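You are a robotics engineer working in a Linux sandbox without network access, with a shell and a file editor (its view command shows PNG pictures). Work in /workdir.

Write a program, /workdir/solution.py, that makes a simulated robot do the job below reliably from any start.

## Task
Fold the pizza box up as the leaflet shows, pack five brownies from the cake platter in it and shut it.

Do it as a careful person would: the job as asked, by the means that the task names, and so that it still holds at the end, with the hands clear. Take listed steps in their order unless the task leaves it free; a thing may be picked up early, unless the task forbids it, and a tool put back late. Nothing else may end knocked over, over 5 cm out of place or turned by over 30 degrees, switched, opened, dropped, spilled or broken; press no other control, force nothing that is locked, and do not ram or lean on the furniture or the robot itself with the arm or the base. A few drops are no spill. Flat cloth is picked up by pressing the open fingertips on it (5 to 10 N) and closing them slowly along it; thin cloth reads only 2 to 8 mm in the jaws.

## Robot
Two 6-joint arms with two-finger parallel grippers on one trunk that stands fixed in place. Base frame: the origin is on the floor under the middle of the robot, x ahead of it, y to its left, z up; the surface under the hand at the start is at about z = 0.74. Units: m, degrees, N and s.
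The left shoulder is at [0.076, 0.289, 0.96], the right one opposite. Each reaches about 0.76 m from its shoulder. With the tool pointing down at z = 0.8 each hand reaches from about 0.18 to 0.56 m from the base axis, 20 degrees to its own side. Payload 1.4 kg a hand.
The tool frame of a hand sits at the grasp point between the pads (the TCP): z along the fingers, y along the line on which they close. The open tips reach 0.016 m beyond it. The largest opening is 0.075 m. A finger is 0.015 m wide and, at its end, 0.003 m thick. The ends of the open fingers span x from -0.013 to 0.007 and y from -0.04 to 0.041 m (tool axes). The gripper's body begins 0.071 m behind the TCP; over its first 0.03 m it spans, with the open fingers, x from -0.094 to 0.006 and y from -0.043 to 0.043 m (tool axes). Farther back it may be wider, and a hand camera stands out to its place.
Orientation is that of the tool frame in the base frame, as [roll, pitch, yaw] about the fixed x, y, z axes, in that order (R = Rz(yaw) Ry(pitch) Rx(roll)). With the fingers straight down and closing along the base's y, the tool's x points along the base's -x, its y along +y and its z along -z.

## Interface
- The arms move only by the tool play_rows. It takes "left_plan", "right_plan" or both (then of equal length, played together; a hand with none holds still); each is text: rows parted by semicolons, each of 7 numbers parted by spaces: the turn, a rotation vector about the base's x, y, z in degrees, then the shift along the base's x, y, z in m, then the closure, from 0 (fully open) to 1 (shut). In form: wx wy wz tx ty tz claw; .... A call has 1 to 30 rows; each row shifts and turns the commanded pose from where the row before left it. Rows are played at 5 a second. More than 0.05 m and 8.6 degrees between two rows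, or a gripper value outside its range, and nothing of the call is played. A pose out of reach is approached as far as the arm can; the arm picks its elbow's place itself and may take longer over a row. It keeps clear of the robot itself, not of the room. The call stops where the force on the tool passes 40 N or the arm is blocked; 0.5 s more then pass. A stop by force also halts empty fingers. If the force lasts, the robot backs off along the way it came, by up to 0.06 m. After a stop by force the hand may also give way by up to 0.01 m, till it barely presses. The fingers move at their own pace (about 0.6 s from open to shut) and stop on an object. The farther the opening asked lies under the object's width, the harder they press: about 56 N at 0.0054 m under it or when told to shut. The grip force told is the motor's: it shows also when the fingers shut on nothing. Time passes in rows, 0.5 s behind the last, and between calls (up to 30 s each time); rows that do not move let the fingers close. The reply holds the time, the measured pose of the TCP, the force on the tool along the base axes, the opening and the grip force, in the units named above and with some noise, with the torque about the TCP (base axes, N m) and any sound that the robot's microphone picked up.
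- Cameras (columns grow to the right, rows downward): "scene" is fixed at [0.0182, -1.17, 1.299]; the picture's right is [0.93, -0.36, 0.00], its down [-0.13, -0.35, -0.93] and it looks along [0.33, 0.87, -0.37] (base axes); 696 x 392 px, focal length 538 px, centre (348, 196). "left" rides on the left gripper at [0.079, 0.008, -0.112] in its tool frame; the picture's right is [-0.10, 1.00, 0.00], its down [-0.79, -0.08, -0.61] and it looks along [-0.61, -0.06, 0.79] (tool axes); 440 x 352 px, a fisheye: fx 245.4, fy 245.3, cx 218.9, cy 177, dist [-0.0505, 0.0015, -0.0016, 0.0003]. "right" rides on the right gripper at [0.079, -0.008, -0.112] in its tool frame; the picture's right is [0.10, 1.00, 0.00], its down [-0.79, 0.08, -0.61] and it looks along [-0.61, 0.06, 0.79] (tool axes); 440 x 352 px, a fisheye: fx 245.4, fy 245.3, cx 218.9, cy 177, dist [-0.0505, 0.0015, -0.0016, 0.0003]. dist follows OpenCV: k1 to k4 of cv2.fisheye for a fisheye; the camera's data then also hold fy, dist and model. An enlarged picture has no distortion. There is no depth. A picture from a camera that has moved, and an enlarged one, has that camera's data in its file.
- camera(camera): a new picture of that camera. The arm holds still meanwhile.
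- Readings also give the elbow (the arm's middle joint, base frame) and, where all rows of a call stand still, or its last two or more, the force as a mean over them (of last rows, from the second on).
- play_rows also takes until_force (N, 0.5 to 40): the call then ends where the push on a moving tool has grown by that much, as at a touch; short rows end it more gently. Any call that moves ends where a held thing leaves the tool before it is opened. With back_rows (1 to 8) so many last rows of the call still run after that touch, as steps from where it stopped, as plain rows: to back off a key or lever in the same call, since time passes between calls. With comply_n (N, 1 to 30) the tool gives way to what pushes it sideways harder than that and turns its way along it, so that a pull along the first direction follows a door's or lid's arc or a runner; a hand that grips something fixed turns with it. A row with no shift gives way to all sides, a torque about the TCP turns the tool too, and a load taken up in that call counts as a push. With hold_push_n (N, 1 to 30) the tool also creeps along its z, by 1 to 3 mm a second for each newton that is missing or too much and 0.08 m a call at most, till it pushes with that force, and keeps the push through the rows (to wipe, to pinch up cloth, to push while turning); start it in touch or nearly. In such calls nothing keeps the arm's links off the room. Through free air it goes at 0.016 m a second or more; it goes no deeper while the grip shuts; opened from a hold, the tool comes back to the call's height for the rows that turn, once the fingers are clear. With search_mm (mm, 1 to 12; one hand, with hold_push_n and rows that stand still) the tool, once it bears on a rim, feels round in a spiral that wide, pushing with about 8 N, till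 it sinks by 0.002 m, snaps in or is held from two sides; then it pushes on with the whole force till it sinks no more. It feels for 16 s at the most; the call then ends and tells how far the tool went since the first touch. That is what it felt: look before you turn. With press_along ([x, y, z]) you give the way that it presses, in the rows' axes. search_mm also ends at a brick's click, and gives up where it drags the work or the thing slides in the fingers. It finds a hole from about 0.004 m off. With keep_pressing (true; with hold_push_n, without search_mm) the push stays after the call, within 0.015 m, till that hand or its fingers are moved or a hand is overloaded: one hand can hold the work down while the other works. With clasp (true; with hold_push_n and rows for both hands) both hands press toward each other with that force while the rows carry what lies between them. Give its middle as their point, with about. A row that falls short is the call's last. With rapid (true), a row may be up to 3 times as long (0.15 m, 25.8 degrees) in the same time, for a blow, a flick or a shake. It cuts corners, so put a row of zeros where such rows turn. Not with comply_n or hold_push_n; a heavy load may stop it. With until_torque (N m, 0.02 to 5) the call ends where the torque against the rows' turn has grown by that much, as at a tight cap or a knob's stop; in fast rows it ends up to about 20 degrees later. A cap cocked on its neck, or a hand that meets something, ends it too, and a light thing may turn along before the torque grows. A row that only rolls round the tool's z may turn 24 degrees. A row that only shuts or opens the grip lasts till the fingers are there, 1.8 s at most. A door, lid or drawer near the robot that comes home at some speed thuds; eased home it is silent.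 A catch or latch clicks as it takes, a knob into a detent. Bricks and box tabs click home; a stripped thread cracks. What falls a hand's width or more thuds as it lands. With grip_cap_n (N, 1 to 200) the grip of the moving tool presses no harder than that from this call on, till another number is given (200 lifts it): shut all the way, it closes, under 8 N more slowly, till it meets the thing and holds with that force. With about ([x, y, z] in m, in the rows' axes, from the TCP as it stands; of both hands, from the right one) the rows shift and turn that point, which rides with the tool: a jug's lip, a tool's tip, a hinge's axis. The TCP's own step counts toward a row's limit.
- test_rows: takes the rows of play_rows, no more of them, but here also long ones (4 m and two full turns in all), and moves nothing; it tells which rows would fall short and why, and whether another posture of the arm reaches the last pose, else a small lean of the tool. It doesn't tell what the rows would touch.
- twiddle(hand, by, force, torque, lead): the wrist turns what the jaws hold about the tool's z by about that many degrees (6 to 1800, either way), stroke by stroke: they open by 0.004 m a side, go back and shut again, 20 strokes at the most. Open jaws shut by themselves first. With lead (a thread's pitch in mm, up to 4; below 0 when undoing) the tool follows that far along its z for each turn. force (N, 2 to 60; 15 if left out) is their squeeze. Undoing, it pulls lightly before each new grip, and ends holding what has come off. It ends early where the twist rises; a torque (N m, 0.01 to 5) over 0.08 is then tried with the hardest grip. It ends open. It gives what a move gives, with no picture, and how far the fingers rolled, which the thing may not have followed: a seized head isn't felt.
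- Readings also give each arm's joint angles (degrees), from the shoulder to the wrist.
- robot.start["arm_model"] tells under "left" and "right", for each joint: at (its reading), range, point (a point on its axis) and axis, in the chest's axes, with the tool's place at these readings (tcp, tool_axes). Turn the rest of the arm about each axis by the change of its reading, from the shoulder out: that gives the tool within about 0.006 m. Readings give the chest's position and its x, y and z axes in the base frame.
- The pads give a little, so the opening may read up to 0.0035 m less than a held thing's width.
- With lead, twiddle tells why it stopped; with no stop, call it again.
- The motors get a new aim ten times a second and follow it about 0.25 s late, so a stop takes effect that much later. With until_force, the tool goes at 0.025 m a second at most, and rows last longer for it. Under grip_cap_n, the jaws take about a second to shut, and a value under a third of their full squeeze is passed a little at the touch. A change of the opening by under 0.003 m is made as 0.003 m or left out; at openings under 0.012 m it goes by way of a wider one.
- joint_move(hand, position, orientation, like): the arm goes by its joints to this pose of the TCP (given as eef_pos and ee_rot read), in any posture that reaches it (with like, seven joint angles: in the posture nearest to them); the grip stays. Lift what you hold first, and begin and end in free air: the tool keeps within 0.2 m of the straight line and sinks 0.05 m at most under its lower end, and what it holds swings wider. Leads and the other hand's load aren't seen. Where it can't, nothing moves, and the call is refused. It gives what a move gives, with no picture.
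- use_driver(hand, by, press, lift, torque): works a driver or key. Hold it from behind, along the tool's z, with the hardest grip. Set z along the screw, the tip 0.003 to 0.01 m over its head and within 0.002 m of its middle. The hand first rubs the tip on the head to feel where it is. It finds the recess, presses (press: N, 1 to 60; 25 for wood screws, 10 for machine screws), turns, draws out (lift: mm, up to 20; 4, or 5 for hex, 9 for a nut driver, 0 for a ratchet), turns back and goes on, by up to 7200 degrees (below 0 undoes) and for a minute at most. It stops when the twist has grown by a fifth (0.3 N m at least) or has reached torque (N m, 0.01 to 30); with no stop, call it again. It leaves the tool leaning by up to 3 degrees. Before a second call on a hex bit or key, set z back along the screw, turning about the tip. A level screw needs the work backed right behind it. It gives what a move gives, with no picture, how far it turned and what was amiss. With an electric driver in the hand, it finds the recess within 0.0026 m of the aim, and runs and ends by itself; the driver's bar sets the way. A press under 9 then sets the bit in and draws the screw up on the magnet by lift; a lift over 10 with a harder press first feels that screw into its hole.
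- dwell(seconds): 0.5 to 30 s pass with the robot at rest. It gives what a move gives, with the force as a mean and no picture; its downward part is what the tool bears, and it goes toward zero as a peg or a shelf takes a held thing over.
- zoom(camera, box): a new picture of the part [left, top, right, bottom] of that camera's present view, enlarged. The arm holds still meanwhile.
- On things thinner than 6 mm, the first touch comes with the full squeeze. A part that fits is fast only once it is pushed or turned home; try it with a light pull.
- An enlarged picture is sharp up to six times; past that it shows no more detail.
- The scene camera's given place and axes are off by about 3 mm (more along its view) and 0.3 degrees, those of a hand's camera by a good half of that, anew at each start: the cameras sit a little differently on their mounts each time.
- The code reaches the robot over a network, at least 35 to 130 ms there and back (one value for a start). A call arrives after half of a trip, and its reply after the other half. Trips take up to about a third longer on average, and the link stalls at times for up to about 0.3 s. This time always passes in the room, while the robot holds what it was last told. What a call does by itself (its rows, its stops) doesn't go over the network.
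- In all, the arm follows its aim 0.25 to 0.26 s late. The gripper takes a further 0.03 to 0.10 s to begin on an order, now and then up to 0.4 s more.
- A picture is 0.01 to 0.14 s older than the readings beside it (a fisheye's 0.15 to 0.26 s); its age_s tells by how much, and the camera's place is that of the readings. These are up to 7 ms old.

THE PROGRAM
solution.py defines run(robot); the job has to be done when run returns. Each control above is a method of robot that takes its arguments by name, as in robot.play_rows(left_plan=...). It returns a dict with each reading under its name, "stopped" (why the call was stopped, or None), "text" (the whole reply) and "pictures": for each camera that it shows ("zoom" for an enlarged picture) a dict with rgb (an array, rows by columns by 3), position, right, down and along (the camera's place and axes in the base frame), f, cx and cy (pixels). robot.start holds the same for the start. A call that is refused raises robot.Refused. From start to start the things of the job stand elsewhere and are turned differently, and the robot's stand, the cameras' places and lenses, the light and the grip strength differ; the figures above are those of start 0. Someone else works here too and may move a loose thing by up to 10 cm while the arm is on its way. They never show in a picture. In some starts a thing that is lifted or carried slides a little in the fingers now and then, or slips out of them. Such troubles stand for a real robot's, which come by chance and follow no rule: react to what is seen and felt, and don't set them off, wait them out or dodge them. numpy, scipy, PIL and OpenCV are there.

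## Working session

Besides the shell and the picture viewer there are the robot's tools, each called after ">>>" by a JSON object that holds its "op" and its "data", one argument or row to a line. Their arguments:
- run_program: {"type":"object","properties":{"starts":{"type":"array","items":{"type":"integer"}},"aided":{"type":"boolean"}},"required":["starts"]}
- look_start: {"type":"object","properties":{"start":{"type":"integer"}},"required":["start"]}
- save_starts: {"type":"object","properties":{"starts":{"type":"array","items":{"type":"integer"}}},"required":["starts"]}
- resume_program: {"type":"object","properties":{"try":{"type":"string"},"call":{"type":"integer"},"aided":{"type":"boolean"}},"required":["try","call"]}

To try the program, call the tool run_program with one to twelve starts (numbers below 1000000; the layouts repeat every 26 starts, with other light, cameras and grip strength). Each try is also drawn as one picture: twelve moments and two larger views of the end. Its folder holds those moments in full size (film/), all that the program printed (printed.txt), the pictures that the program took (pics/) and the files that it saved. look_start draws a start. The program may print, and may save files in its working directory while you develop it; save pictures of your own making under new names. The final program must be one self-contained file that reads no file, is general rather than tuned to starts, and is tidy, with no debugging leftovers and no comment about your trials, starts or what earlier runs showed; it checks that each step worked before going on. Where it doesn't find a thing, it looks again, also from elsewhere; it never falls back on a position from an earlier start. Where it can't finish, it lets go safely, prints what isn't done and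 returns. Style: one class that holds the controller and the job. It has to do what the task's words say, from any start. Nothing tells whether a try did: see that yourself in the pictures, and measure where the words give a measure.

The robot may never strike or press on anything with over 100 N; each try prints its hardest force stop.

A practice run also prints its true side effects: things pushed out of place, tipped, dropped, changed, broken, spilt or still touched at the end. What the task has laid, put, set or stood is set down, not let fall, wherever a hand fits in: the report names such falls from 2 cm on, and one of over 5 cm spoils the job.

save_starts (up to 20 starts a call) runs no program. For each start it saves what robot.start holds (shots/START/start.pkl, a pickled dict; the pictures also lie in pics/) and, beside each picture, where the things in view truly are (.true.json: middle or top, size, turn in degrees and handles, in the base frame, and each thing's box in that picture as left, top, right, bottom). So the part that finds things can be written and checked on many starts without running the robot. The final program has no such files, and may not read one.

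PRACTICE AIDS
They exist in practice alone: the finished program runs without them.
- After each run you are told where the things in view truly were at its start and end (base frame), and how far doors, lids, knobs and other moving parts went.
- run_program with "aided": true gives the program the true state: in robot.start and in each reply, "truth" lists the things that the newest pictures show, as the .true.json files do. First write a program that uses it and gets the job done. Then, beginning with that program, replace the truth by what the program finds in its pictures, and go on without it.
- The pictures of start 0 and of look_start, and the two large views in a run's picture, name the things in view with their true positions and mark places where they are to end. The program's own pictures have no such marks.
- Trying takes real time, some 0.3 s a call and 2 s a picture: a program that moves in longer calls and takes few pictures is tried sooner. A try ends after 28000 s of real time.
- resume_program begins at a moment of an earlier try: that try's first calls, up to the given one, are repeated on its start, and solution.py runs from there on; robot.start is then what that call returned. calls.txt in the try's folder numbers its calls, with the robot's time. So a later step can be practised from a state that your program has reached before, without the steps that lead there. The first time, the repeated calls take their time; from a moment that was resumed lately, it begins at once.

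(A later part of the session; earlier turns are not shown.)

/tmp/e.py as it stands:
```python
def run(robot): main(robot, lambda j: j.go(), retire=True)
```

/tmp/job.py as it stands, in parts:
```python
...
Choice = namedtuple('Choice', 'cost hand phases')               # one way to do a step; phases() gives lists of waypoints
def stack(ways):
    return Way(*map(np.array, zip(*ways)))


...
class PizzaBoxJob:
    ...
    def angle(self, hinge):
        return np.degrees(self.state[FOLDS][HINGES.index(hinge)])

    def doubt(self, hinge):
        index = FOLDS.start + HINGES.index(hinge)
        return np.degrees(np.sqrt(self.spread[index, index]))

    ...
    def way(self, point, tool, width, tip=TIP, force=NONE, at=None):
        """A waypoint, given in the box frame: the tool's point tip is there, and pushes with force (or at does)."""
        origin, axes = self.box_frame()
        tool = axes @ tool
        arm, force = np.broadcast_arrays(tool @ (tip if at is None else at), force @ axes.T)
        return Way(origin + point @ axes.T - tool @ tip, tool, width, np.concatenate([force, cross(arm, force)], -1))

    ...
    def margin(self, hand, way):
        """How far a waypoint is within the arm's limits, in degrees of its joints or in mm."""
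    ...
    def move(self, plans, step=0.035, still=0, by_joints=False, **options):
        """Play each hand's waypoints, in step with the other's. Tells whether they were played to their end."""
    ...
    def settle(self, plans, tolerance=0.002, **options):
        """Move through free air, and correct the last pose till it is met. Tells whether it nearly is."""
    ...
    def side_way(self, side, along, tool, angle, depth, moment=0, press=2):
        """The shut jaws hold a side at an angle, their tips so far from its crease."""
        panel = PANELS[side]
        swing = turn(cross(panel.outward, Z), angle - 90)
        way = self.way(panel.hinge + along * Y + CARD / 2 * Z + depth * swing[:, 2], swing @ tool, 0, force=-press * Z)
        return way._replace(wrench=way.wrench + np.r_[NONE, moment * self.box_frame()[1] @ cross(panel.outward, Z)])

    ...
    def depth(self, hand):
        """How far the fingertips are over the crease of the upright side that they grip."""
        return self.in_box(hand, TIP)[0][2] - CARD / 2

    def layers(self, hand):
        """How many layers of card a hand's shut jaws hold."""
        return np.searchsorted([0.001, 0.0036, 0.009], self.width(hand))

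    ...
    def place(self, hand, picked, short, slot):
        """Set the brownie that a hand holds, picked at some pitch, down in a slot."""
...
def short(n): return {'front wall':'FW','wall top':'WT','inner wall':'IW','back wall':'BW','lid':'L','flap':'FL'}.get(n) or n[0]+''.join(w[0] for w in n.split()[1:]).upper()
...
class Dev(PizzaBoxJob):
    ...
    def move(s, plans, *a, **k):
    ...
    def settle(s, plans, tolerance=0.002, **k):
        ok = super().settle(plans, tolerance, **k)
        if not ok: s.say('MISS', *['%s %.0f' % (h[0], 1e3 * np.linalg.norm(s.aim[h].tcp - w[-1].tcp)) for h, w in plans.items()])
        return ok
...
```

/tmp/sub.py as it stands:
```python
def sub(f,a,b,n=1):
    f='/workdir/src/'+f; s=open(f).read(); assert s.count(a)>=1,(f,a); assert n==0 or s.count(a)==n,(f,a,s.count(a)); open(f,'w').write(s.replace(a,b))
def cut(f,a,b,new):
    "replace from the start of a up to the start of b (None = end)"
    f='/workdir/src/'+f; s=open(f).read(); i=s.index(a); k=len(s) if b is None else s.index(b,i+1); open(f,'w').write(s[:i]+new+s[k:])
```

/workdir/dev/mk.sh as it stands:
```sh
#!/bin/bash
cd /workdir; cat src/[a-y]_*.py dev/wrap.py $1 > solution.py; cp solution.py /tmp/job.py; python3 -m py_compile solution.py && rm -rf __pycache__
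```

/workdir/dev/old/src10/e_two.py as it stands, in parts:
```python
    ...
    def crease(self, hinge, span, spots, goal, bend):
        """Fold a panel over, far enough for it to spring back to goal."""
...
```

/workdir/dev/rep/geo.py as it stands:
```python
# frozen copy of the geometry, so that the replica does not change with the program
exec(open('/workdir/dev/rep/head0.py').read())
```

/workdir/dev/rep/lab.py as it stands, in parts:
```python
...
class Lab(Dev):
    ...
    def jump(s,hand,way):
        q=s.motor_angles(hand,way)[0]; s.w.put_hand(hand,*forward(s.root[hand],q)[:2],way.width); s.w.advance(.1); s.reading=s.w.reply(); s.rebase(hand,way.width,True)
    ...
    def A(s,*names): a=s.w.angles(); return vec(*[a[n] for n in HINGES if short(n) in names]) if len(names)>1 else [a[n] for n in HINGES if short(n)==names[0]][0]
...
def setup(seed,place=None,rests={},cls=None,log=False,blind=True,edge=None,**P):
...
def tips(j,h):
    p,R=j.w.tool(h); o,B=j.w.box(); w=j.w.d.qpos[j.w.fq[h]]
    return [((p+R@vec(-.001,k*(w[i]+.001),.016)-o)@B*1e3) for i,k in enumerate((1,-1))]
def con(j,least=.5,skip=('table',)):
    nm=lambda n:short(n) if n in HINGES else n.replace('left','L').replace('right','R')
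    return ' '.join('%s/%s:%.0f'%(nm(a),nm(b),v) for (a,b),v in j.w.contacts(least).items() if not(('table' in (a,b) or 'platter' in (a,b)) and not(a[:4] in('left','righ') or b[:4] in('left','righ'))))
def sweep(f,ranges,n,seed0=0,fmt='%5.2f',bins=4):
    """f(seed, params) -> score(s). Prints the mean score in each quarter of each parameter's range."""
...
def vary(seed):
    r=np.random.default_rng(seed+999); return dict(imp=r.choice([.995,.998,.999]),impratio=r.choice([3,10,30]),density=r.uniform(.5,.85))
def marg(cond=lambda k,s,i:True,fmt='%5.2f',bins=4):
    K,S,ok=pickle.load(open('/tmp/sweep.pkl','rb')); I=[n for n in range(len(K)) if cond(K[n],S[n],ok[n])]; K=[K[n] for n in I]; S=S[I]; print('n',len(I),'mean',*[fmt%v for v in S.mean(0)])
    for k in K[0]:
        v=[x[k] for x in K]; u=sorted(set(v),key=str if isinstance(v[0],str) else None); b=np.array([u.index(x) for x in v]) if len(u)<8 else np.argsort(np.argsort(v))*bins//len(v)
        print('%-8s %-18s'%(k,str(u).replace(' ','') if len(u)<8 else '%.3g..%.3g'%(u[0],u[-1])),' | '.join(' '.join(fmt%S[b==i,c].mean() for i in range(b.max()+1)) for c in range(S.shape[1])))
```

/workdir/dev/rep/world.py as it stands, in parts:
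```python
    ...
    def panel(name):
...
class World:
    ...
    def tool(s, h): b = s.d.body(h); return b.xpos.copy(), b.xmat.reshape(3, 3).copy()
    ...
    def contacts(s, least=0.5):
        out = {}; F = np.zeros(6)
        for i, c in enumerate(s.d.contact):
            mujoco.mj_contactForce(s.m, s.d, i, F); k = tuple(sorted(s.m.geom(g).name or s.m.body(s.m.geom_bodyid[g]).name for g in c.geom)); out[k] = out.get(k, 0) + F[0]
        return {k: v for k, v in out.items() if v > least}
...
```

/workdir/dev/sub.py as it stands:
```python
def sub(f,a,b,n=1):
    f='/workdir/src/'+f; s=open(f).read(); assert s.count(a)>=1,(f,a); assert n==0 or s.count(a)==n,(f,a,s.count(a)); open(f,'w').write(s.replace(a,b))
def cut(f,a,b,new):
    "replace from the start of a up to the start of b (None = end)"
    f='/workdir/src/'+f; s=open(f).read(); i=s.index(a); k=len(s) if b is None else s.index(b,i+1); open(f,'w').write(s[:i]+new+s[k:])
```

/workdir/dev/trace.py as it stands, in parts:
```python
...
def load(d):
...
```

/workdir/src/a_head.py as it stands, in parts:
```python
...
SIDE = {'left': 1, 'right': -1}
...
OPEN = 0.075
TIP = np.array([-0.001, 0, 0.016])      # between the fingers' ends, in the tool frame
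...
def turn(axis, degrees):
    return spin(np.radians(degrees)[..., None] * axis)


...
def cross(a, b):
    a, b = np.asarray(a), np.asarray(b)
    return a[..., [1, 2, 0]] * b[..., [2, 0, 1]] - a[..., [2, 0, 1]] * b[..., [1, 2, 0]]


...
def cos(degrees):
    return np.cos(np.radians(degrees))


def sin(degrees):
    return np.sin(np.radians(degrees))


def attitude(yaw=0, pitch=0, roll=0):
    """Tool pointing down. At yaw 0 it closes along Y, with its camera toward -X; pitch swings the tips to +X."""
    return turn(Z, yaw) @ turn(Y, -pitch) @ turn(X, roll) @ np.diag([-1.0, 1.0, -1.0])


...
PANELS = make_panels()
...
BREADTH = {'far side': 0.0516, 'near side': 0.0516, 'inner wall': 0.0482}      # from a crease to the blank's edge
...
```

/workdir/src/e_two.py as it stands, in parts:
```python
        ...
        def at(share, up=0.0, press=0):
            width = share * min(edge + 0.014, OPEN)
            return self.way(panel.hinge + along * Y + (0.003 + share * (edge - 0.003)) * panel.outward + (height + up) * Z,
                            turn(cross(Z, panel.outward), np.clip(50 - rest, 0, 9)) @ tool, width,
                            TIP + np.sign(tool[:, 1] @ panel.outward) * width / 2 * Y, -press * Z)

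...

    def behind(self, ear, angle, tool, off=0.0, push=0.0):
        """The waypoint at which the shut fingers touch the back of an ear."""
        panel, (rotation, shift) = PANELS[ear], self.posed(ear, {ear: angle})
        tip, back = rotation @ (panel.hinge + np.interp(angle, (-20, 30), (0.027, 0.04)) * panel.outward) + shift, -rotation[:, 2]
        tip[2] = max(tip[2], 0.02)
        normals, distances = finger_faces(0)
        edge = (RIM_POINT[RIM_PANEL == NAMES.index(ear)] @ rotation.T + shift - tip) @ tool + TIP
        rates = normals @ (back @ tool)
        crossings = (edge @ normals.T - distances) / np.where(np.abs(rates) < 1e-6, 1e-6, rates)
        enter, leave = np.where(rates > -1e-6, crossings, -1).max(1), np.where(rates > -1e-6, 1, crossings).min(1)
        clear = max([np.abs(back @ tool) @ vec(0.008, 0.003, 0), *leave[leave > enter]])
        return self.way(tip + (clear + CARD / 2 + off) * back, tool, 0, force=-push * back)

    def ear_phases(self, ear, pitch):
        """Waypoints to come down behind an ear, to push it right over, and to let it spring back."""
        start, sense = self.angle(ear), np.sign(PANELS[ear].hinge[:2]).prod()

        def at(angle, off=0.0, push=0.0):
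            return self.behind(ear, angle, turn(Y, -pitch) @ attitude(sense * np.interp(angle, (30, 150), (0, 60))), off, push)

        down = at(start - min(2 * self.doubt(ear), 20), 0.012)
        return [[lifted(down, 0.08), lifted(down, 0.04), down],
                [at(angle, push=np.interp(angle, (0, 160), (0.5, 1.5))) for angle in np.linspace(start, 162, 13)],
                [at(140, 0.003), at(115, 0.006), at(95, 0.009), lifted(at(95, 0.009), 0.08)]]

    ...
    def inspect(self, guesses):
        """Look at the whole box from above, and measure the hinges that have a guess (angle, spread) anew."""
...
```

```bash
cd /workdir; grep -v "^PLAN make\|SEE$" /tmp/rep/x/log6.txt | cut -c1-150 | tail -75
```

```text
#28 t48 release:916 B341,-1,0.3 BW=0 fS=83 |r 96,0,105 w30.0 g0 F-0,1,2 
PLAN arrange:867 s11 - l near side -0.035 [-90.   0.   0.] cpu0.0
#30 t51 park:790  |r -40,-447,222 w73.7 g0 F-1,1,-0 
#31 t54 arrange:872  |l -117,-34,91 w75.0 g0 F-0,1,-1 
#33 t55 pinch:982  |l -116,-35,14 w75.0 g0 F1,-1,-0 
#34 t58 pinch:983  |l -115,-37,3 w75.0 g0 F1,-1,26 
#35 t59 pinch:987  |l -115,-36,2 w75.0 g0 F0,1,24 
#36 t60 pinch:988  |l -113,-36,2 w66.3 g8 F-1,-0,25 
#37 t62 pinch:993 nS=48 |l -104,-37,22 w60.5 g5 F-4,0,21 
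#38 t65 pinch:995 B347,-0,-0.5 fFE=-35 nS=19 |l -118,-32,86 w75.0 g0 F0,1,1 
PLAN arrange:867 s12 - l near side 0 [-90.   0.   0.] cpu0.0
#40 t67 arrange:872  |l -110,1,87 w75.0 g0 F1,1,-1 
#42 t68 pinch:982  |l -115,4,15 w75.0 g0 F-3,1,-0 
#43 t70 pinch:982  |l -113,-1,15 w75.0 g0 F1,-2,1 
#44 t72 pinch:983  |l -114,-0,3 w75.0 g0 F-0,-2,26 
#45 t73 pinch:988  |l -110,0,3 w65.6 g8 F-1,-3,24 
#46 t76 pinch:993 nS=68 |l -100,0,22 w55.7 g3 F-2,1,23 
#47 t79 pinch:995 B347,-0,-0.7 nS=31 |l -115,3,86 w75.0 g0 F-1,2,2 
PLAN twist_sid:1066 s5 [326.   0.   0.] l near side 0.035 [-90. -25.   0.] cpu0.2
PLAN arrange:867 s18 - l near side 0.035 [-90. -25.   0.] cpu0.0
#49 t80 arrange:872  |l -117,35,102 w69.0 g0 F0,-2,-1 
#51 t82 grip_side:1041  |l -117,31,53 w72.0 g0 F-2,-1,2 
#52 t83 grip_side:1041  |l -120,35,48 w72.0 g0 F-2,-3,-0 
#53 t84 grip_side:1042  |l -119,36,10 w72.0 g0 F0,2,7 
#54 t86 grip_side:1043 B347,-2,-0.9 nS=58 |l -111,34,28 w13.3 g16 F-3,3,14 in row 6 the force on the left hand passed its limit (44 N)
#55 t88 release:916 B351,-2,-1.8 fBE=-37 nS=31 |l -120,42,95 w30.0 g0 F0,1,0 
PLAN twist_sid:1066 s5 [326.   0.   0.] l near side 0.035 [-90. -25.   0.] cpu0.3
PLAN arrange:867 s20 - l near side 0.035 [-90. -25.   0.] cpu0.0
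#57 t89 arrange:872  |l -117,33,103 w68.1 g0 F-1,-1,1 
#59 t91 grip_side:1041 nS=30 |l -118,36,49 w68.1 g0 F0,0,-2 
#60 t92 grip_side:1042  |l -119,36,10 w68.1 g0 F-1,0,6 
#61 t94 grip_side:1043 B351,-3,-1.9 fFE=-34 nS=58 |l -114,35,29 w13.0 g16 F-7,5,16 in row 6 the force on the left hand passed its limit (45 N)
#62 t96 release:916 B355,-3,-2.9 fBE=-35 nS=31 |l -120,39,99 w30.0 g0 F0,1,-1 
PLAN twist_sid:1066 s5 [326.   0.   0.] l near side 0.035 [-90. -25.   0.] cpu0.3
PLAN arrange:867 s20 - l near side 0.035 [-90. -25.   0.] cpu0.0
#64 t97 arrange:872  |l -118,37,98 w67.6 g0 F3,-0,-2 
#66 t99 grip_side:1041  |l -121,38,49 w67.6 g0 F-0,2,-1 
#67 t100 grip_side:1041 nS=30 |l -117,33,55 w67.6 g0 F1,-2,1 
#68 t101 grip_side:1042  |l -115,34,12 w67.6 g0 F2,-2,1 
#69 t103 grip_side:1043 B356,-5,-3.1 fFE=-33 nS=60 |l -112,37,29 w12.5 g13 F-0,4,11 in row 6 the force on the left hand passed its limit (44 N)
#70 t105 release:916 B359,-5,-4.1 fBE=-34 nS=31 |l -120,41,102 w30.0 g0 F2,-0,0 
PLAN twist_sid:1066 s5 [326.   0.   0.] l near side 0.035 [-90. -25.   0.] cpu0.4
PLAN arrange:867 s20 - l near side 0.035 [-90. -25.   0.] cpu0.0
#72 t106 arrange:872  |l -118,37,98 w68.1 g0 F1,1,-1 
#74 t108 grip_side:1041  |l -116,35,54 w65.1 g0 F0,-1,0 
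#75 t109 grip_side:1041 nS=30 |l -115,34,57 w65.1 g0 F-0,0,0 
#76 t111 grip_side:1042 B359,-5,-4.0  |l -115,35,14 w65.1 g0 F-0,-0,-3 
#77 t112 grip_side:1043 B360,-7,-4.1 fFE=-31 nS=61 |l -111,38,30 w11.8 g9 F-1,3,6 in row 6 the force on the left hand passed its limit (74 N)
#78 t114 release:916 B361,-6,-4.4 fS=82 fFE=-27 nS=31 |l -118,40,107 w30.0 g0 F2,-2,-1 
PLAN twist_sid:1066 s5 [326.   0.   0.] l near side 0.035 [-90. -25.   0.] cpu0.4
PLAN arrange:867 s20 - l near side 0.035 [-90. -25.   0.] cpu0.0
#80 t116 arrange:872  |l -119,38,99 w68.8 g0 F2,-0,-2 
#82 t117 grip_side:1041 nS=30 |l -119,35,46 w68.8 g0 F1,1,-1 
#83 t118 grip_side:1041  |l -119,34,46 w68.8 g0 F-2,-2,1 
#84 t120 grip_side:1041  |l -117,33,49 w68.8 g0 F2,-3,0 
#85 t121 grip_side:1042  |l -123,41,9 w68.8 g0 F1,3,7 
#86 t123 grip_side:1043 B360,-7,-4.2 fFE=-29 nS=56 |l -116,36,30 w13.5 g19 F-5,5,22 in row 6 the force on the left hand passed its limit (40 N)
#87 t125 release:916 B361,-7,-4.4 fFE=-27 nS=32 |l -124,41,99 w30.0 g0 F0,0,-2 
PLAN twist_sid:1066 s5 [326.   0.   0.] l near side 0.035 [-90. -25.   0.] cpu0.4
PLAN arrange:867 s20 - l near side 0.035 [-90. -25.   0.] cpu0.0
#89 t126 arrange:872  |l -118,36,98 w69.5 g0 F1,-1,2 
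#91 t128 grip_side:1041 nS=30 |l -119,37,45 w69.5 g0 F0,0,-2 
#92 t129 grip_side:1041  |l -118,36,46 w69.5 g0 F-0,-0,0 
#93 t130 grip_side:1041  |l -117,35,50 w69.5 g0 F-0,-1,2 
#94 t131 grip_side:1042 B361,-7,-4.3  |l -125,45,8 w69.5 g0 F-1,4,8 
#95 t133 grip_side:1043 B361,-8,-4.4 fFE=-25 nS=39 |l -122,41,19 w24.0 g9 F-1,5,9 in row 5 the force on the left hand passed its limit (42 N)
#96 t135 release:916 B360,-7,-4.3 fFE=-28 nS=31 |l -125,43,97 w30.0 g0 F-1,2,1 
PLAN twist_sid:1066 s5 [326.   0.   0.] l near side 0.035 [-90. -25.   0.] cpu0.4
PLAN arrange:867 s20 - l near side 0.035 [-90. -25.   0.] cpu0.0
#98 t136 arrange:872  |l -117,39,99 w67.5 g0 F1,1,2 
#100 t138 grip_side:1041 nS=30 |l -118,36,49 w67.5 g0 F1,0,-1 
#101 t139 grip_side:1041  |l -117,34,50 w67.5 g0 F-1,-3,1 
#102 t140 grip_side:1042  |l -117,34,10 w67.4 g0 F-0,2,7 
#103 t142 grip_side:1043 B360,-9,-4.3 fFE=-26 nS=63 |l -112,34,27 w12.0 g6 F-4,3,3 in row 6 the force on the left hand passed its limit (105 N)
#104 t144 release:916 B360,-8,-4.4 nS=31 |l -118,35,105 w30.0 g0 F1,-2,-2 
```

```bash
cd /workdir; grep -v "^PLAN make\|SEE$" /tmp/rep/x/log9.txt | cut -c1-150 | sed -n '/stage3/,$p' | sed -n '1,60p'
```

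```text
MARK stage3 #99 t151 WT=3 IW=12 fS=81 fFE=-30 fBE=-34 nS=82 nFE=-35 nBE=-39
PLAN arrange:867 s10 - r far back ear 12 cpu0.0
#100 t153 arrange:872  |r 141,-100,100 w0.0 g42 F0,0,0 
#102 t154 brace:945  |l -18,75,21 w0.0 g42 F-2,3,-1 
#103 t156 brace:946  |l -14,77,5 w0.0 g42 F-0,-0,19 
#105 t158 fold_ear:1138  |r 140,-103,60 w0.0 g42 F1,-0,1 
#106 t163 fold_ear:1139 fBE=0 |r 118,-103,48 w0.0 g42 F2,-7,6 
#107 t166 fold_ear:1140 B376,-34,-2.1 fBE=2 |r 59,-114,114 w0.0 g42 F-1,1,-1 
PLAN arrange:867 s12 - r near back ear 0 cpu0.0
#109 t168 arrange:872  |r -146,-94,102 w0.0 g42 F1,1,1 
#111 t169 fold_ear:1138  |r -146,-94,62 w0.0 g42 F1,2,1 
#112 t175 fold_ear:1139 B377,-33,-1.9 nS=107 nBE=-36 |r -99,-80,32 w0.0 g42 F-3,1,2  right hand out of reach in row 17: it would meet the other arm
#113 t177 fold_ear:1140 nS=83 nBE=-33 |r -84,-109,115 w0.0 g42 F1,-0,-0  right hand out of reach in row 1: it would meet the other arm
#115 t180 let_go:957  |l -18,74,104 w0.0 g42 F-2,1,0 
PLAN arrange:867 s2 - l far front ear 24 cpu0.1
#116 t181 arrange:872 fS=81 |l 140,99,92 w0.0 g42 F-2,1,-1 
#118 t183 brace:945 nS=82 |r -13,-82,24 w0.0 g42 F0,-0,-2 
#119 t185 brace:946 nS=83 |r -14,-82,4 w0.0 g42 F1,-2,18 
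#121 t186 fold_ear:1138  |l 142,100,67 w0.0 g42 F2,-1,-2 
#122 t192 fold_ear:1139 B376,-33,-1.8 fS=97 fFE=-34 |l 106,62,51 w0.0 g42 F3,2,4  left hand out of reach in row 22: it would meet the other arm
#123 t195 fold_ear:1140 B376,-33,-1.4 fS=83 fBE=0 |l 37,107,99 w0.0 g42 F-2,-1,-0 
PLAN arrange:867 s12 - l near front ear 0 cpu0.0
#125 t197 arrange:872 nBE=-34 |l -153,97,88 w0.0 g42 F1,-1,0 
#127 t198 fold_ear:1138  |l -151,99,58 w0.0 g42 F2,1,-2 
#128 t199 fold_ear:1138  |l -148,98,59 w0.0 g42 F2,-3,1 
#129 t200 fold_ear:1138  |l -149,99,59 w0.0 g42 F0,-1,-1 
MISS l 6
#130 t206 fold_ear:1139 B376,-33,-1.8 fFE=-32 nS=107 nFE=-37 |l -98,70,31 w0.0 g42 F-2,-0,3 
#131 t208 fold_ear:1140 B378,-33,-2.5 fFE=-30 nS=83 nFE=-33 |l -59,119,108 w0.0 g42 F-0,0,0 
#133 t211 let_go:957 fS=81 |r -14,-83,107 w0.0 g42 F-2,-1,-0 
PLAN arrange:867 s12 - r far back ear 0 cpu0.0
#134 t213 arrange:872  |r 129,-132,107 w0.0 g42 F1,-3,2 
#136 t214 brace:945  |l -16,82,22 w0.0 g42 F-1,1,2 
#137 t216 brace:946  |l -17,78,5 w0.0 g42 F-2,1,23 
#139 t218 fold_ear:1138  |r 127,-128,69 w0.0 g42 F-3,2,0 
#140 t219 fold_ear:1138  |r 125,-129,66 w0.0 g42 F1,-2,2 
#141 t225 fold_ear:1139 fFE=-31 fBE=151 |r 77,-66,32 w0.0 g42 F-1,-0,1 
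#142 t227 fold_ear:1140 fBE=83 |r 57,-114,114 w0.0 g42 F-2,1,-1 
PLAN arrange:867 s12 - r near back ear 0 cpu0.0
#144 t229 arrange:872 nBE=-35 |r -146,-94,102 w0.0 g42 F2,1,3 
#146 t231 fold_ear:1138  |r -147,-98,63 w0.0 g42 F0,-0,-0 
#147 t236 fold_ear:1139 B378,-33,-2.4 fBE=82 nS=108 nBE=-32 |r -97,-73,33 w0.0 g42 F-2,-1,4 
#148 t239 fold_ear:1140 B380,-34,-1.6 nS=83 nBE=-29 |r -57,-119,113 w0.0 g42 F-2,-0,-1 
#150 t241 let_go:957 B380,-33,-1.5 nS=82 |l -20,80,102 w0.0 g42 F-0,-1,-4 
PLAN arrange:867 s1 - l far front ear 24 cpu0.1
#151 t243 park:790  |r -66,-421,222 w75.0 g0 F1,-1,-2 
#152 t245 arrange:872  |l 145,97,96 w0.0 g42 F0,-0,1 
#154 t248 brace:945  |r -16,-76,25 w0.0 g42 F0,2,-2 
#155 t250 brace:946 nS=83 |r -15,-78,5 w0.0 g42 F0,2,23 
#157 t251 fold_ear:1138  |l 141,105,58 w0.0 g42 F-0,2,-0 
#158 t252 fold_ear:1138  |l 143,103,60 w0.0 g42 F2,0,1 
#159 t253 fold_ear:1138 fBE=81 |l 146,103,69 w0.0 g42 F-1,-0,1 
MISS l 5
#160 t259 fold_ear:1139 fS=74 fFE=145 |l 81,71,33 w0.0 g42 F0,2,1  left hand out of reach in row 22: it would meet the other arm
#161 t262 fold_ear:1140 fS=75 fFE=78 |l 62,106,114 w0.0 g42 F1,2,-2 
PLAN arrange:867 s12 - l near front ear 0 cpu0.0
#163 t264 arrange:872 nBE=-30 |l -147,90,101 w0.0 g42 F0,0,-2 
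#165 t265 fold_ear:1138 fS=76 |l -148,83,60 w0.0 g42 F-2,1,0 
#166 t266 fold_ear:1138  |l -149,86,59 w0.0 g42 F0,-1,3 
#167 t272 fold_ear:1139 B380,-34,-1.7 fBE=80 nS=102 nFE=-29 |l -102,67,35 w0.0 g42 F-1,2,2 
```

```bash
cd /workdir; cat > /tmp/p.py <<'EOF'
exec(open('/tmp/sub.py').read())
sub('e_two.py','''    def behind(self, ear, angle, tool, off=0.0, push=0.0):
        """The waypoint at which the shut fingers touch the back of an ear."""''','''    def behind(self, ear, angle, tool, off=0.0, push=0.0, lever=0.042):
        """The waypoint at which the shut fingers touch the back of an ear, so far from its crease."""''')
sub('e_two.py','''np.interp(angle, (-20, 30), (0.027, 0.04)) * panel.outward''','''lever * panel.outward''')
sub('e_two.py','''        def at(angle, off=0.0, push=0.0):
            return self.behind(ear, angle, turn(Y, -pitch) @ attitude(sense * np.interp(angle, (30, 150), (0, 60))), off, push)

        down = at(start - min(2 * self.doubt(ear), 20), 0.012)''','''        def at(angle, *how, **more):
            return self.behind(ear, angle, turn(Y, -pitch) @ attitude(sense * np.interp(angle, (30, 150), (0, 60))), *how, **more)

        down = at(start - min(2 * self.doubt(ear), 20), 0.01, lever=0.032)''')
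sub('e_two.py','''push=np.interp(angle, (0, 160), (0.5, 1.5)))''','''push=np.interp(angle - start, (0, 30, 190), (0.3, 1.2, 1.5)))''')
EOF
python3 /tmp/p.py; dev/mk.sh /tmp/e.py; cat > /tmp/t.py <<'EOF'
exec(open('/workdir/dev/rep/lab.py').read())
j=setup(6,(.347,0,0),dict(fS=80,nS=31,fFE=-30,fBE=-30),edge=.48,log=True,**vary(6))
c=Choice(0,'left',partial(j.grip_phases,'near side',0.035,turn(X,-25)@attitude(-90)))
j.jump('left',c.phases()[0][0])
import inspect; print(inspect.getsource(j.w.view)[:600])
above,shut=c.phases(); j.settle({'left':above[1:2]},.003); j.move({'left':above[2:]},step=.02,still=1)
def hook(w):
    if int(w.t*1000)%100<5 and w.t>getattr(j,'nx',0): j.nx=w.t+.09; print('%.1f'%w.t,'nS%.0f'%j.A('nS'),*tips(j,'left'),con(j))
j.w.hook=hook
j.move({'left':shut},still=2,grip_cap_n=200)
EOF
python3 /tmp/t.py
```

```text
#0 t0 setup:51 B280,-100,11.0  SEE
#0 t0 setup:51  SEE
    def view(s, az=0, el=20, at=(0, 0.1, 0.04), half=0.12, size=(220, 300)):
        """Far view of the box; az=0 looks along +X from the robot's side."""
        o, R = s.box(); R = turn(Z, s.place()[2]); fw = R @ vec(cos(az) * cos(el), sin(az) * cos(el), -sin(el)); rt = np.cross(fw, Z); rt /= np.linalg.norm(rt); dn = np.cross(fw, rt)
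        v, u = np.indices(size); k = half / (size[1] / 2) / 1.5; rays = (fw + ((u - size[1] / 2) * k)[..., None] * rt + ((v - size[0] / 2) * k)[..., None] * dn).reshape(-1, 3)
        keep = s.m.geom_rgba.copy()
        for i, n in enumerate(NAMES): s.m.geom_rgbTraceback (most recent call last):
  File "/tmp/t.py", line 6, in <module>
    above,shut=c.phases(); j.settle({'left':above[1:2]},.003); j.move({'left':above[2:]},step=.02,still=1)
                           ~~~~~~~~^^^^^^^^^^^^^^^^^^^^^^^^^^
  File "/tmp/job.py", line 1817, in settle
    ok = super().settle(plans, tolerance, **k)
  File "/tmp/job.py", line 758, in settle
    self.move(plans, still=1, **options)
    ~~~~~~~~~^^^^^^^^^^^^^^^^^^^^^^^^^^^
  File "/tmp/job.py", line 1793, in move
    s.say(s.head() + o, (s.reading['stopped'] or '')[-110:], *[l[-150:] for l in x]); s.keep()
          ~~~~~~^^
  File "/tmp/job.py", line 1780, in head
    return '#%d t%.0f %s%s %s' % (R.n, R.t, s.where(), b, ' '.join('%s=%.0f' % (short(n), v) for n, v in ch.items()))
                                            ~~~~~~~^^
  File "/tmp/job.py", line 1774, in where
    return '%s:%d' % (fr[-1].name[:9], fr[-1].lineno)
                      ~~^^^^
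IndexError: list index out of range
```

```bash
cd /workdir; sed -i "s/return '%s:%d' % (fr\[-1\].name\[:9\], fr\[-1\].lineno)/return '%s:%d' % (fr[-1].name[:9], fr[-1].lineno) if fr else ''/" dev/wrap.py; dev/mk.sh /tmp/e.py; sed -i '/import inspect/d' /tmp/t.py; python3 /tmp/t.py
```

```text
#0 t0 setup:51 B280,-100,11.0  SEE
#0 t0 setup:51  SEE
#1 t2  B345,1,-0.7 fS=81 fFE=-30 fBE=-30 nS=29 |l -115,32,56 w68.5 g0 F-1,0,1 
#2 t3   |l -116,33,55 w68.5 g0 F-1,-2,2 
#3 t5   |l -117,35,14 w68.5 g0 F-1,1,-1 
#4 t7  B346,-1,-0.7 fFE=-29 nS=59 |l -114,38,28 w12.7 g13 F-5,5,13 in row 6 the force on the left hand passed its limit (41 N)
```

```bash
cd /workdir; sed -i 's/if int(w.t\*1000)%100<5 and w.t>/if w.t>/' /tmp/t.py; python3 /tmp/t.py | tail -22; grep -n "force on the" -B12 dev/rep/world.py | cut -c1-220 | tail -30
```

```text
#1 t2  B345,1,-0.7 fS=81 fFE=-30 fBE=-30 nS=29 |l -115,32,56 w68.5 g0 F-1,0,1 
#2 t3   |l -116,33,55 w68.5 g0 F-1,-2,2 
#3 t5   |l -117,35,14 w68.5 g0 F-1,1,-1 
5.1 nS28 [-81.6  32.7  19.6] [-151.1   33.3    8.1] 
5.2 nS28 [-81.6  32.7  19.6] [-151.1   33.3    8.1] 
5.3 nS28 [-87.1  32.8  18.7] [-145.5   33.3    9. ] 
5.4 nS28 [-87.8  35.5  15.1] [-146.1   35.9    5.8] 
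5.5 nS28 [-88.6  38.1  12.2] [-146.9   38.7    3.5] Lf-1/table:4
5.6 nS28 [-88.5  38.1  12. ] [-146.9   38.7    3.5] Lf-1/table:5
5.7 nS28 [-98.2  39.1   9.3] [-145.5   39.9    3.4] Lf-1/table:30
5.8 nS28 [-98.2  39.2   9. ] [-145.5   40.     3.4] Lf-1/table:8
5.9 nS28 [-103.3   39.4   10.2] [-141.8   40.2    5.9] Lf1/nS:26 Lf-1/nS:35
6.0 nS29 [-103.6   39.5   10.8] [-141.5   40.2    6.6] Lf1/nS:16 Lf-1/nS:21
6.1 nS35 [-108.5   39.6   15. ] [-138.5   40.    11.8] Lf1/nS:28 Lf-1/nS:33
6.2 nS38 [-109.5   39.8   17.5] [-136.9   40.    14.5] Lf1/nS:29 Lf-1/nS:31
6.3 nS41 [-109.6   39.8   19. ] [-135.1   40.    16.3] Lf1/nS:38 Lf-1/nS:55
6.4 nS51 [-110.8   39.7   23.7] [-129.7   39.7   21.7] Lf1/nS:33 Lf-1/nS:39
6.5 nS59 [-108.4   39.5   28.2] [-123.1   39.5   26.2] Lf1/nS:16 Lf-1/nS:15
6.6 nS59 [-108.3   39.5   28.2] [-123.    39.5   26.3] Lf1/nS:15 Lf-1/nS:15
6.7 nS59 [-108.2   39.5   28.2] [-122.9   39.5   26.3] Lf1/nS:15 Lf-1/nS:14
6.8 nS59 [-108.2   39.5   28.2] [-122.7   39.5   26.3] Lf1/nS:14 Lf-1/nS:14
#4 t7  B346,-1,-0.7 fFE=-29 nS=59 |l -114,38,28 w12.7 g13 F-5,5,13 in row 6 the force on the left hand passed its limit (41 N)
200-                w = OPEN * (1 - R[i, 6])
201-                if step[h] is None and abs(w - claw[h]) > .001 and all(v is None for v in step.values()):
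202-                    for _ in range(8):
203-                        if abs(s.d.qvel[s.av[h][-1] + 1]) < .002: break
204-                        s.advance(0.2)
205-                claw[h] = w
206-            for h in HANDS:
207-                F = np.linalg.norm(s.wrench(h)[:3]); s.hardest = max(s.hardest, F); lagging = np.linalg.norm(s.cmd[h][0] - forward(s.root[h], s.read_q(h))[0])
208-                if F > 40 or (lagging > .11 and np.abs(s.d.qvel[s.av[h]]).max() < .05):
209-                    s.queue = []; s.events.append((s.t, h, 'stop %.0f' % F))
210-                    for g in HANDS:
211-                        s.qc[g] = s.read_q(g); s.cmd[g] = forward(s.root[g], s.qc[g])[:2]; s.d.ctrl[s.act[g]] = s.qc[g] + s.off[g]
212:                    s.advance(0.5); return s.reply('in row %d the force on the %s hand passed its limit (%.0f N)' % (i + 1, h, F), text)
```

```bash
cd /workdir; cat > /tmp/t.py <<'EOF'
exec(open('/workdir/dev/rep/lab.py').read())
def f(seed,K):
    r=np.random.default_rng(seed); side=K['side']; hand=K['hand']; rest=K['rest']
    j=setup(seed,(.35 if side=='near side' else .33,0,r.uniform(-8,8)),{short(side):rest},edge=.58,**vary(seed))
    panel=PANELS[side]; tool=turn(X,-SIDE[hand]*K['lean'])@attitude(-90*SIDE[hand]); along=0.035*SIDE[hand]*(K['lean']>0); rest=j.angle(side)
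    edge, height = BREADTH[side] * cos(rest) + 0.01, np.clip(BREADTH[side] * sin(rest) - K['dip'], 0.004, 0.02)
    def at(share, up=0.0, press=0):
        width = share * min(edge + K['in'], OPEN)
        return j.way(panel.hinge + along * Y + (0.003 + share * (edge - 0.003)) * panel.outward + (height + up) * Z,
                        turn(cross(Z, panel.outward), K['tilt']*(1-K['untilt']*(1-share))) @ tool, width, TIP + np.sign(tool[:, 1] @ panel.outward) * width / 2 * Y, -press * Z)
    j.jump(hand,at(1,.06)); j.settle({hand:[at(1,.04)]},.003); j.move({hand:[at(1)]},step=.02,still=1)
    pk=[0]
    def hook(w): pk[0]=max([pk[0]]+[v for (a,b),v in w.contacts(1).items() if side in (a,b)])
    j.w.hook=hook; p0=j.w.place()
    j.move({hand:[at(s,press=K['press']) for s in np.linspace(1,0,K['n']+1)[1:]]+[j.side_way(side,along,tool,90,height+.004,press=K['press'])]},still=2,grip_cap_n=K['cap'])
    j.w.hook=None
    j.move({hand:[j.aim[hand]]},still=2,grip_cap_n=200)
    return j.layers(hand)==1, len(j.w.events)>0, j.w.hardest, pk[0], j.depth(hand)*1e3
sweep(f,dict(side=['near side','far side'],hand=['left','right'],rest=(22,50),lean=[0,12,25],dip=(.015,.03),tilt=(-4,12),untilt=[0,1],press=(2,14),n=[4,6,10],cap=[12,20,30,200],**{'in':(.008,.02)}),320,fmt='%4.1f')
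EOF
python3 /tmp/t.py
```

```text
n 320 of 320 mean  0.7  0.4 12.9 24.3 31.6 169s
side     ['nearside','farside']  0.5  0.9 |  0.6  0.2 | 10.4 15.7 | 19.0 30.2 | 43.3 18.6
hand     ['left','right']    0.7  0.7 |  0.4  0.4 | 11.9 13.9 | 22.7 25.8 | 29.4 33.6
rest     (22,50)             0.6  0.6  0.7  0.7 |  0.4  0.5  0.4  0.4 | 16.9 15.4 13.6  6.7 | 21.5 24.1 25.2 25.9 | 40.1 33.9 26.0 27.2
lean     [0,12,25]           0.6  0.7  0.7 |  0.5  0.3  0.4 | 10.8 12.9 14.9 | 20.5 23.9 27.9 | 32.7 30.2 31.5
dip      (0.015,0.03)        0.7  0.7  0.6  0.6 |  0.4  0.4  0.4  0.4 | 12.0 11.5 13.6 14.2 | 23.2 22.7 24.6 26.2 | 34.1 28.3 33.5 29.5
tilt     (-4,12)             0.7  0.9  0.6  0.5 |  0.3  0.3  0.5  0.6 | 16.3 17.1  9.3  9.6 | 28.8 30.7 22.6 16.4 | 30.6 23.3 30.3 40.0
untilt   [0,1]               0.7  0.7 |  0.4  0.4 | 13.9 12.0 | 24.0 24.6 | 32.5 30.5
press    (2,14)              0.7  0.6  0.7  0.6 |  0.4  0.4  0.3  0.5 | 11.7 11.5 15.3 13.7 | 24.0 21.2 28.6 23.6 | 32.9 30.7 24.1 39.3
n        [4,6,10]            0.7  0.7  0.6 |  0.4  0.4  0.4 | 13.4 15.1 10.6 | 25.2 26.3 21.6 | 30.1 31.5 33.0
cap      [12,20,30,200]      0.7  0.7  0.6  0.7 |  0.4  0.4  0.5  0.3 | 13.2 12.1 11.1 15.3 | 18.1 20.4 24.9 34.1 | 31.6 33.5 33.6 27.5
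in       (0.008,0.02)        0.6  0.6  0.7  0.8 |  0.4  0.5  0.4  0.3 | 12.0 13.1 14.4 12.3 | 24.2 21.7 26.9 26.0 | 32.7 34.9 29.6 26.0
```

```bash
cd /workdir; cat > /tmp/q.py <<'EOF'
exec(open('/workdir/dev/rep/lab.py').read())
marg(lambda k,s,i:k['side']=='far side',fmt='%4.1f')
K,S,ok=pickle.load(open('/tmp/sweep.pkl','rb'))
for k,s in zip(K,S):
    if k['side']=='far side' and (s[0]<1 or s[1]): print(s,' '.join('%s=%s'%(a,b if not isinstance(b,float) else '%.3g'%b) for a,b in k.items() if a!='side'))
EOF
python3 /tmp/q.py
```

```text
n 152 mean  0.9  0.2 15.7 30.2 18.6
side     ['farside']         0.9 |  0.2 | 15.7 | 30.2 | 18.6
hand     ['left','right']    0.8  0.9 |  0.2  0.2 | 14.3 17.2 | 27.7 32.8 | 17.5 19.7
rest     22.1..49.6          0.9  0.7  0.9  0.9 |  0.1  0.3  0.2  0.2 | 21.9 15.3 17.7  8.1 | 32.1 24.0 33.0 31.6 | 29.1 22.4 12.6 10.3
lean     [0,12,25]           0.6  1.0  1.0 |  0.5  0.0  0.1 | 11.6 16.1 18.8 | 21.8 32.8 34.6 | 22.1 14.5 19.2
dip      0.0152..0.0299      0.9  0.8  0.8  0.8 |  0.1  0.3  0.1  0.3 | 15.1 14.4 15.5 18.0 | 28.5 29.6 32.2 30.3 | 20.1 16.6 19.4 18.2
tilt     -4..11.9            0.9  1.0  0.8  0.7 |  0.0  0.1  0.3  0.3 | 18.4 15.1 13.1 16.4 | 33.8 34.8 28.8 23.3 | 22.9 16.4 15.6 19.4
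untilt   [0,1]               0.9  0.8 |  0.2  0.2 | 17.5 13.8 | 30.7 29.5 | 20.1 16.9
press    2.09..14            0.9  0.9  0.8  0.9 |  0.2  0.2  0.3  0.1 | 12.0 16.9 14.2 19.9 | 26.4 29.0 29.7 35.6 | 21.6 18.3 14.4 20.1
n        [4,6,10]            0.9  0.9  0.8 |  0.1  0.2  0.2 | 16.8 18.0 12.1 | 30.2 33.0 27.1 | 21.0 16.3 17.7
cap      [12,20,30,200]      0.8  0.9  0.9  0.9 |  0.2  0.2  0.1  0.2 | 17.4 14.8 14.4 16.0 | 18.4 25.7 34.4 41.1 | 21.4 20.3 14.3 17.8
in       0.00808..0.02       0.9  0.9  0.8  0.9 |  0.2  0.1  0.2  0.1 | 15.7 17.3 14.2 15.7 | 30.8 29.6 30.0 30.3 | 18.0 20.0 19.3 17.1
[ 0.   1.   9.2  7.2 10.6] hand=left rest=42 lean=0 dip=0.0291 tilt=11.9 untilt=1 press=10.7 n=6 cap=200 in=0.00983
[ 0.   1.   0.   0.  44.8] hand=left rest=32.9 lean=0 dip=0.0206 tilt=10.1 untilt=1 press=7.02 n=10 cap=20 in=0.0123
[ 1.   1.  43.5 54.2 36.9] hand=right rest=25.7 lean=25 dip=0.0293 tilt=-2.19 untilt=0 press=6.92 n=4 cap=200 in=0.00823
[ 0.   1.  13.7 19.6  6.8] hand=right rest=36 lean=0 dip=0.0171 tilt=8.53 untilt=1 press=7.68 n=6 cap=20 in=0.0186
[ 0.   0.  22.2 23.  32.3] hand=left rest=22.3 lean=25 dip=0.0242 tilt=-1.7 untilt=1 press=12 n=4 cap=20 in=0.0152
[ 1.   1.  17.4 31.3 25.8] hand=right rest=27.7 lean=0 dip=0.0212 tilt=3.97 untilt=1 press=3.51 n=10 cap=20 in=0.0135
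[ 0.   0.   9.8 33.7  7.5] hand=right rest=49.3 lean=25 dip=0.0168 tilt=3.37 untilt=0 press=8.52 n=4 cap=200 in=0.02
[ 1.   1.  11.2 35.3 31.2] hand=right rest=33.2 lean=0 dip=0.0175 tilt=3.43 untilt=0 press=5.32 n=10 cap=200 in=0.00962
[ 0.   1.   5.8  5.2 10.2] hand=right rest=33.3 lean=0 dip=0.0248 tilt=5.01 untilt=1 press=3.76 n=10 cap=12 in=0.0153
[ 0.   1.   7.9 22.2  0. ] hand=left rest=33.2 lean=0 dip=0.0278 tilt=6.63 untilt=1 press=8.5 n=6 cap=200 in=0.0102
[ 0.   1.   3.2  4.  22.3] hand=left rest=43.2 lean=0 dip=0.0198 tilt=7.9 untilt=0 press=9.86 n=4 cap=12 in=0.0123
[ 1.   1.  24.5 35.7 24.4] hand=right rest=28.4 lean=0 dip=0.0266 tilt=2.94 untilt=0 press=8.11 n=4 cap=20 in=0.00913
[ 1.   1.   9.1 24.   1.9] hand=right rest=45 lean=0 dip=0.0263 tilt=8.24 untilt=1 press=7.64 n=6 cap=20 in=0.0197
[0.  1.  7.8 8.1 0.6] hand=left rest=32.3 lean=0 dip=0.0225 tilt=9.39 untilt=0 press=2.49 n=4 cap=30 in=0.0147
[0.  1.  4.5 4.3 2. ] hand=left rest=34.4 lean=0 dip=0.0298 tilt=7.36 untilt=0 press=9.22 n=4 cap=12 in=0.0113
[ 0.   1.   7.3 11.7  6.1] hand=left rest=36.2 lean=0 dip=0.022 tilt=7.16 untilt=1 press=7.48 n=4 cap=20 in=0.00931
[ 0.   1.   1.9  2.1 26.8] hand=left rest=35.8 lean=0 dip=0.0295 tilt=9.68 untilt=1 press=3.51 n=10 cap=12 in=0.0168
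[ 0.   1.   0.   0.  76.1] hand=right rest=49.3 lean=0 dip=0.0257 tilt=6.61 untilt=0 press=6.97 n=4 cap=200 in=0.00902
[ 1.   1.   5.8 30.5 18.1] hand=left rest=45.4 lean=0 dip=0.0191 tilt=5.4 untilt=0 press=2.97 n=6 cap=30 in=0.0156
[ 0.   1.   0.   0.  67.5] hand=right rest=41.4 lean=0 dip=0.0282 tilt=10.7 untilt=1 press=9.6 n=10 cap=12 in=0.0132
[ 1.   1.  45.3 17.9  7.2] hand=right rest=42.9 lean=25 dip=0.0163 tilt=8.83 untilt=0 press=8.68 n=4 cap=12 in=0.00831
[ 1.   1.  70.  36.8  4.8] hand=left rest=40.7 lean=25 dip=0.0264 tilt=9.98 untilt=0 press=7.55 n=6 cap=12 in=0.0167
[ 0.   1.   1.4  1.8 24.5] hand=left rest=35 lean=0 dip=0.0189 tilt=4.77 untilt=0 press=4.23 n=10 cap=200 in=0.0132
[ 0.   1.  25.9  6.9  1.6] hand=right rest=34.8 lean=0 dip=0.0219 tilt=9.97 untilt=0 press=9.53 n=6 cap=12 in=0.0119
[ 0.   1.   0.   0.  72.1] hand=left rest=34.8 lean=0 dip=0.0282 tilt=8.44 untilt=0 press=12.9 n=10 cap=20 in=0.0147
[0.  1.  9.8 9.8 0.8] hand=left rest=27.2 lean=0 dip=0.0229 tilt=11.8 untilt=0 press=12.8 n=10 cap=30 in=0.0177
[ 1.   1.  33.4 39.2  2.4] hand=right rest=39.7 lean=0 dip=0.0186 tilt=8.92 untilt=1 press=13.1 n=10 cap=200 in=0.0152
[ 1.   1.   8.1 26.4 23.4] hand=left rest=44.4 lean=0 dip=0.0216 tilt=5.95 untilt=0 press=7.37 n=6 cap=20 in=0.0129
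[ 0.   0.  40.  17.5 24.9] hand=left rest=24.4 lean=12 dip=0.0294 tilt=-2.48 untilt=0 press=13.5 n=6 cap=12 in=0.0154
[ 0.   0.  16.6 83.9 34.1] hand=left rest=22.7 lean=0 dip=0.0234 tilt=-1.98 untilt=1 press=10 n=6 cap=200 in=0.00822
[ 0.   1.   0.   5.  20.5] hand=right rest=47.9 lean=0 dip=0.0197 tilt=8.58 untilt=1 press=9.36 n=4 cap=30 in=0.0106
```

```bash
cd /workdir; python3 - <<'EOF'
s=open('/tmp/t.py').read()
s=s.replace("(.35 if side=='near side' else .33,0,","(.375 if side=='near side' else .30,0,")
s=s.replace("    j.jump(hand,at(1,.06))","    if j.margin(hand,stack([at(1,.06),at(1),at(.1,press=K['press'])])).min()<2: return 'skip'\n    j.jump(hand,at(1,.06))")
s=s[:s.index('sweep(f,')]+"""sweep(f,dict(side=['near side','far side'],hand=['left','right'],rest=(22,45),lean=[0,12,25],dip=(.015,.025),tilt=(0,10),untilt=[0,1],press=(2,9),n=[6,9,12],cap=[20,30,200],**{'in':(.012,.024)}),360,fmt='%4.1f')
K,S,ok=pickle.load(open('/tmp/sweep.pkl','rb'))
for k,s in zip(K,S):
    if (s[0]<1 or s[1]): print(s,' '.join('%s=%s'%(a,b if not isinstance(b,float) else '%.3g'%b) for a,b in k.items()))
"""
open('/tmp/t.py','w').write(s)
EOF
python3 /tmp/t.py
```

```text
n 341 of 360 mean  1.0  0.0 18.3 36.1 19.4 205s
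side     ['nearside','farside']  1.0  1.0 |  0.0  0.0 | 19.9 16.6 | 37.6 34.4 | 17.6 21.4
hand     ['left','right']    1.0  1.0 |  0.0  0.0 | 17.5 19.1 | 35.7 36.4 | 19.4 19.4
rest     (22,45)             1.0  1.0  1.0  1.0 |  0.0  0.0  0.0  0.0 | 24.6 21.7 17.8 10.5 | 40.4 39.0 33.4 32.1 | 29.3 23.0 15.3 11.3
lean     [0,12,25]           1.0  1.0  1.0 |  0.0  0.0  0.0 | 17.9 17.2 19.5 | 34.0 35.2 38.5 | 20.3 18.2 19.8
dip      (0.015,0.025)       1.0  1.0  1.0  1.0 |  0.0  0.0  0.0  0.0 | 18.2 16.5 19.1 18.8 | 34.6 35.3 36.6 37.6 | 21.8 18.6 19.9 17.2
tilt     (0,10)              1.0  1.0  1.0  1.0 |  0.0  0.0  0.0  0.1 | 19.2 18.0 17.3 18.6 | 35.7 35.3 37.2 36.1 | 21.6 19.8 18.2 17.9
untilt   [0,1]               1.0  1.0 |  0.0  0.0 | 18.9 17.6 | 37.7 34.3 | 20.0 18.8
press    (2,9)               1.0  1.0  1.0  1.0 |  0.0  0.0  0.0  0.1 | 17.1 17.3 17.7 21.6 | 35.6 35.2 37.7 35.8 | 23.8 18.6 17.4 17.7
n        [6,9,12]            1.0  1.0  1.0 |  0.0  0.0  0.0 | 18.5 18.4 17.9 | 35.2 37.2 35.8 | 21.0 19.0 18.3
cap      [20,30,200]         1.0  1.0  1.0 |  0.0  0.0  0.0 | 16.9 19.3 18.4 | 29.2 37.1 41.6 | 20.1 18.6 19.7
in       (0.012,0.024)       1.0  1.0  1.0  1.0 |  0.1  0.0  0.0  0.0 | 18.6 19.2 17.7 17.0 | 36.8 35.1 37.2 35.5 | 21.1 18.9 18.0 19.5
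[ 0.   0.  25.9 33.9 12.9] side=near side hand=left rest=33.3 lean=12 dip=0.0156 tilt=5.56 untilt=1 press=3.9 n=9 cap=200 in=0.0128
[ 0.   0.  10.5 33.9  5. ] side=near side hand=right rest=39.1 lean=12 dip=0.0197 tilt=2.38 untilt=1 press=8.38 n=9 cap=200 in=0.0135
[ 1.   1.  18.2 32.4 20.5] side=near side hand=right rest=27.4 lean=25 dip=0.0205 tilt=9.29 untilt=1 press=7.74 n=12 cap=20 in=0.0148
[ 0.   1.  59.9 81.9 24.8] side=near side hand=right rest=22.7 lean=25 dip=0.0242 tilt=8.11 untilt=0 press=3.79 n=6 cap=30 in=0.0125
[ 0.   0.  20.8 45.  34.5] side=far side hand=left rest=22.3 lean=25 dip=0.0211 tilt=1.44 untilt=1 press=7.83 n=6 cap=30 in=0.0192
[ 1.   1.  75.5  0.   5. ] side=near side hand=right rest=44.4 lean=0 dip=0.0212 tilt=7.84 untilt=1 press=8.57 n=12 cap=200 in=0.016
[ 0.   0.   9.  26.5 14. ] side=near side hand=right rest=40.7 lean=25 dip=0.016 tilt=9.75 untilt=0 press=3.5 n=6 cap=20 in=0.0187
[ 1.   1.  43.6 25.3 22.3] side=near side hand=left rest=36.9 lean=25 dip=0.0219 tilt=9.77 untilt=1 press=3.97 n=6 cap=20 in=0.0157
[ 0.   0.  10.2 31.   9.1] side=near side hand=right rest=43.2 lean=25 dip=0.0194 tilt=6.25 untilt=1 press=5.33 n=12 cap=20 in=0.0153
[ 0.   0.  10.2 24.7  8.2] side=near side hand=left rest=44 lean=12 dip=0.0208 tilt=8.41 untilt=0 press=8.27 n=12 cap=20 in=0.0189
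[ 0.   0.  18.7 30.7  7.7] side=near side hand=left rest=29.2 lean=12 dip=0.0162 tilt=8.34 untilt=0 press=2.91 n=9 cap=30 in=0.0174
[ 1.   1.  58.6  0.  36.8] side=far side hand=left rest=22.2 lean=0 dip=0.0152 tilt=2.14 untilt=1 press=7.28 n=6 cap=20 in=0.013
[ 1.   1.  12.  23.  10.7] side=near side hand=right rest=41.3 lean=25 dip=0.0208 tilt=8.52 untilt=0 press=8.98 n=9 cap=20 in=0.0121
[ 1.   1.  41.2 60.5 32.3] side=near side hand=left rest=27.8 lean=25 dip=0.0242 tilt=8.34 untilt=0 press=3.69 n=12 cap=200 in=0.0134
[ 0.   0.   8.4 30.2  7.9] side=near side hand=left rest=41.2 lean=25 dip=0.0223 tilt=2.29 untilt=1 press=5.51 n=6 cap=30 in=0.0128
[ 1.   1.  56.6 41.6 23. ] side=near side hand=left rest=26 lean=12 dip=0.0186 tilt=6.89 untilt=1 press=8.31 n=9 cap=30 in=0.0151
```

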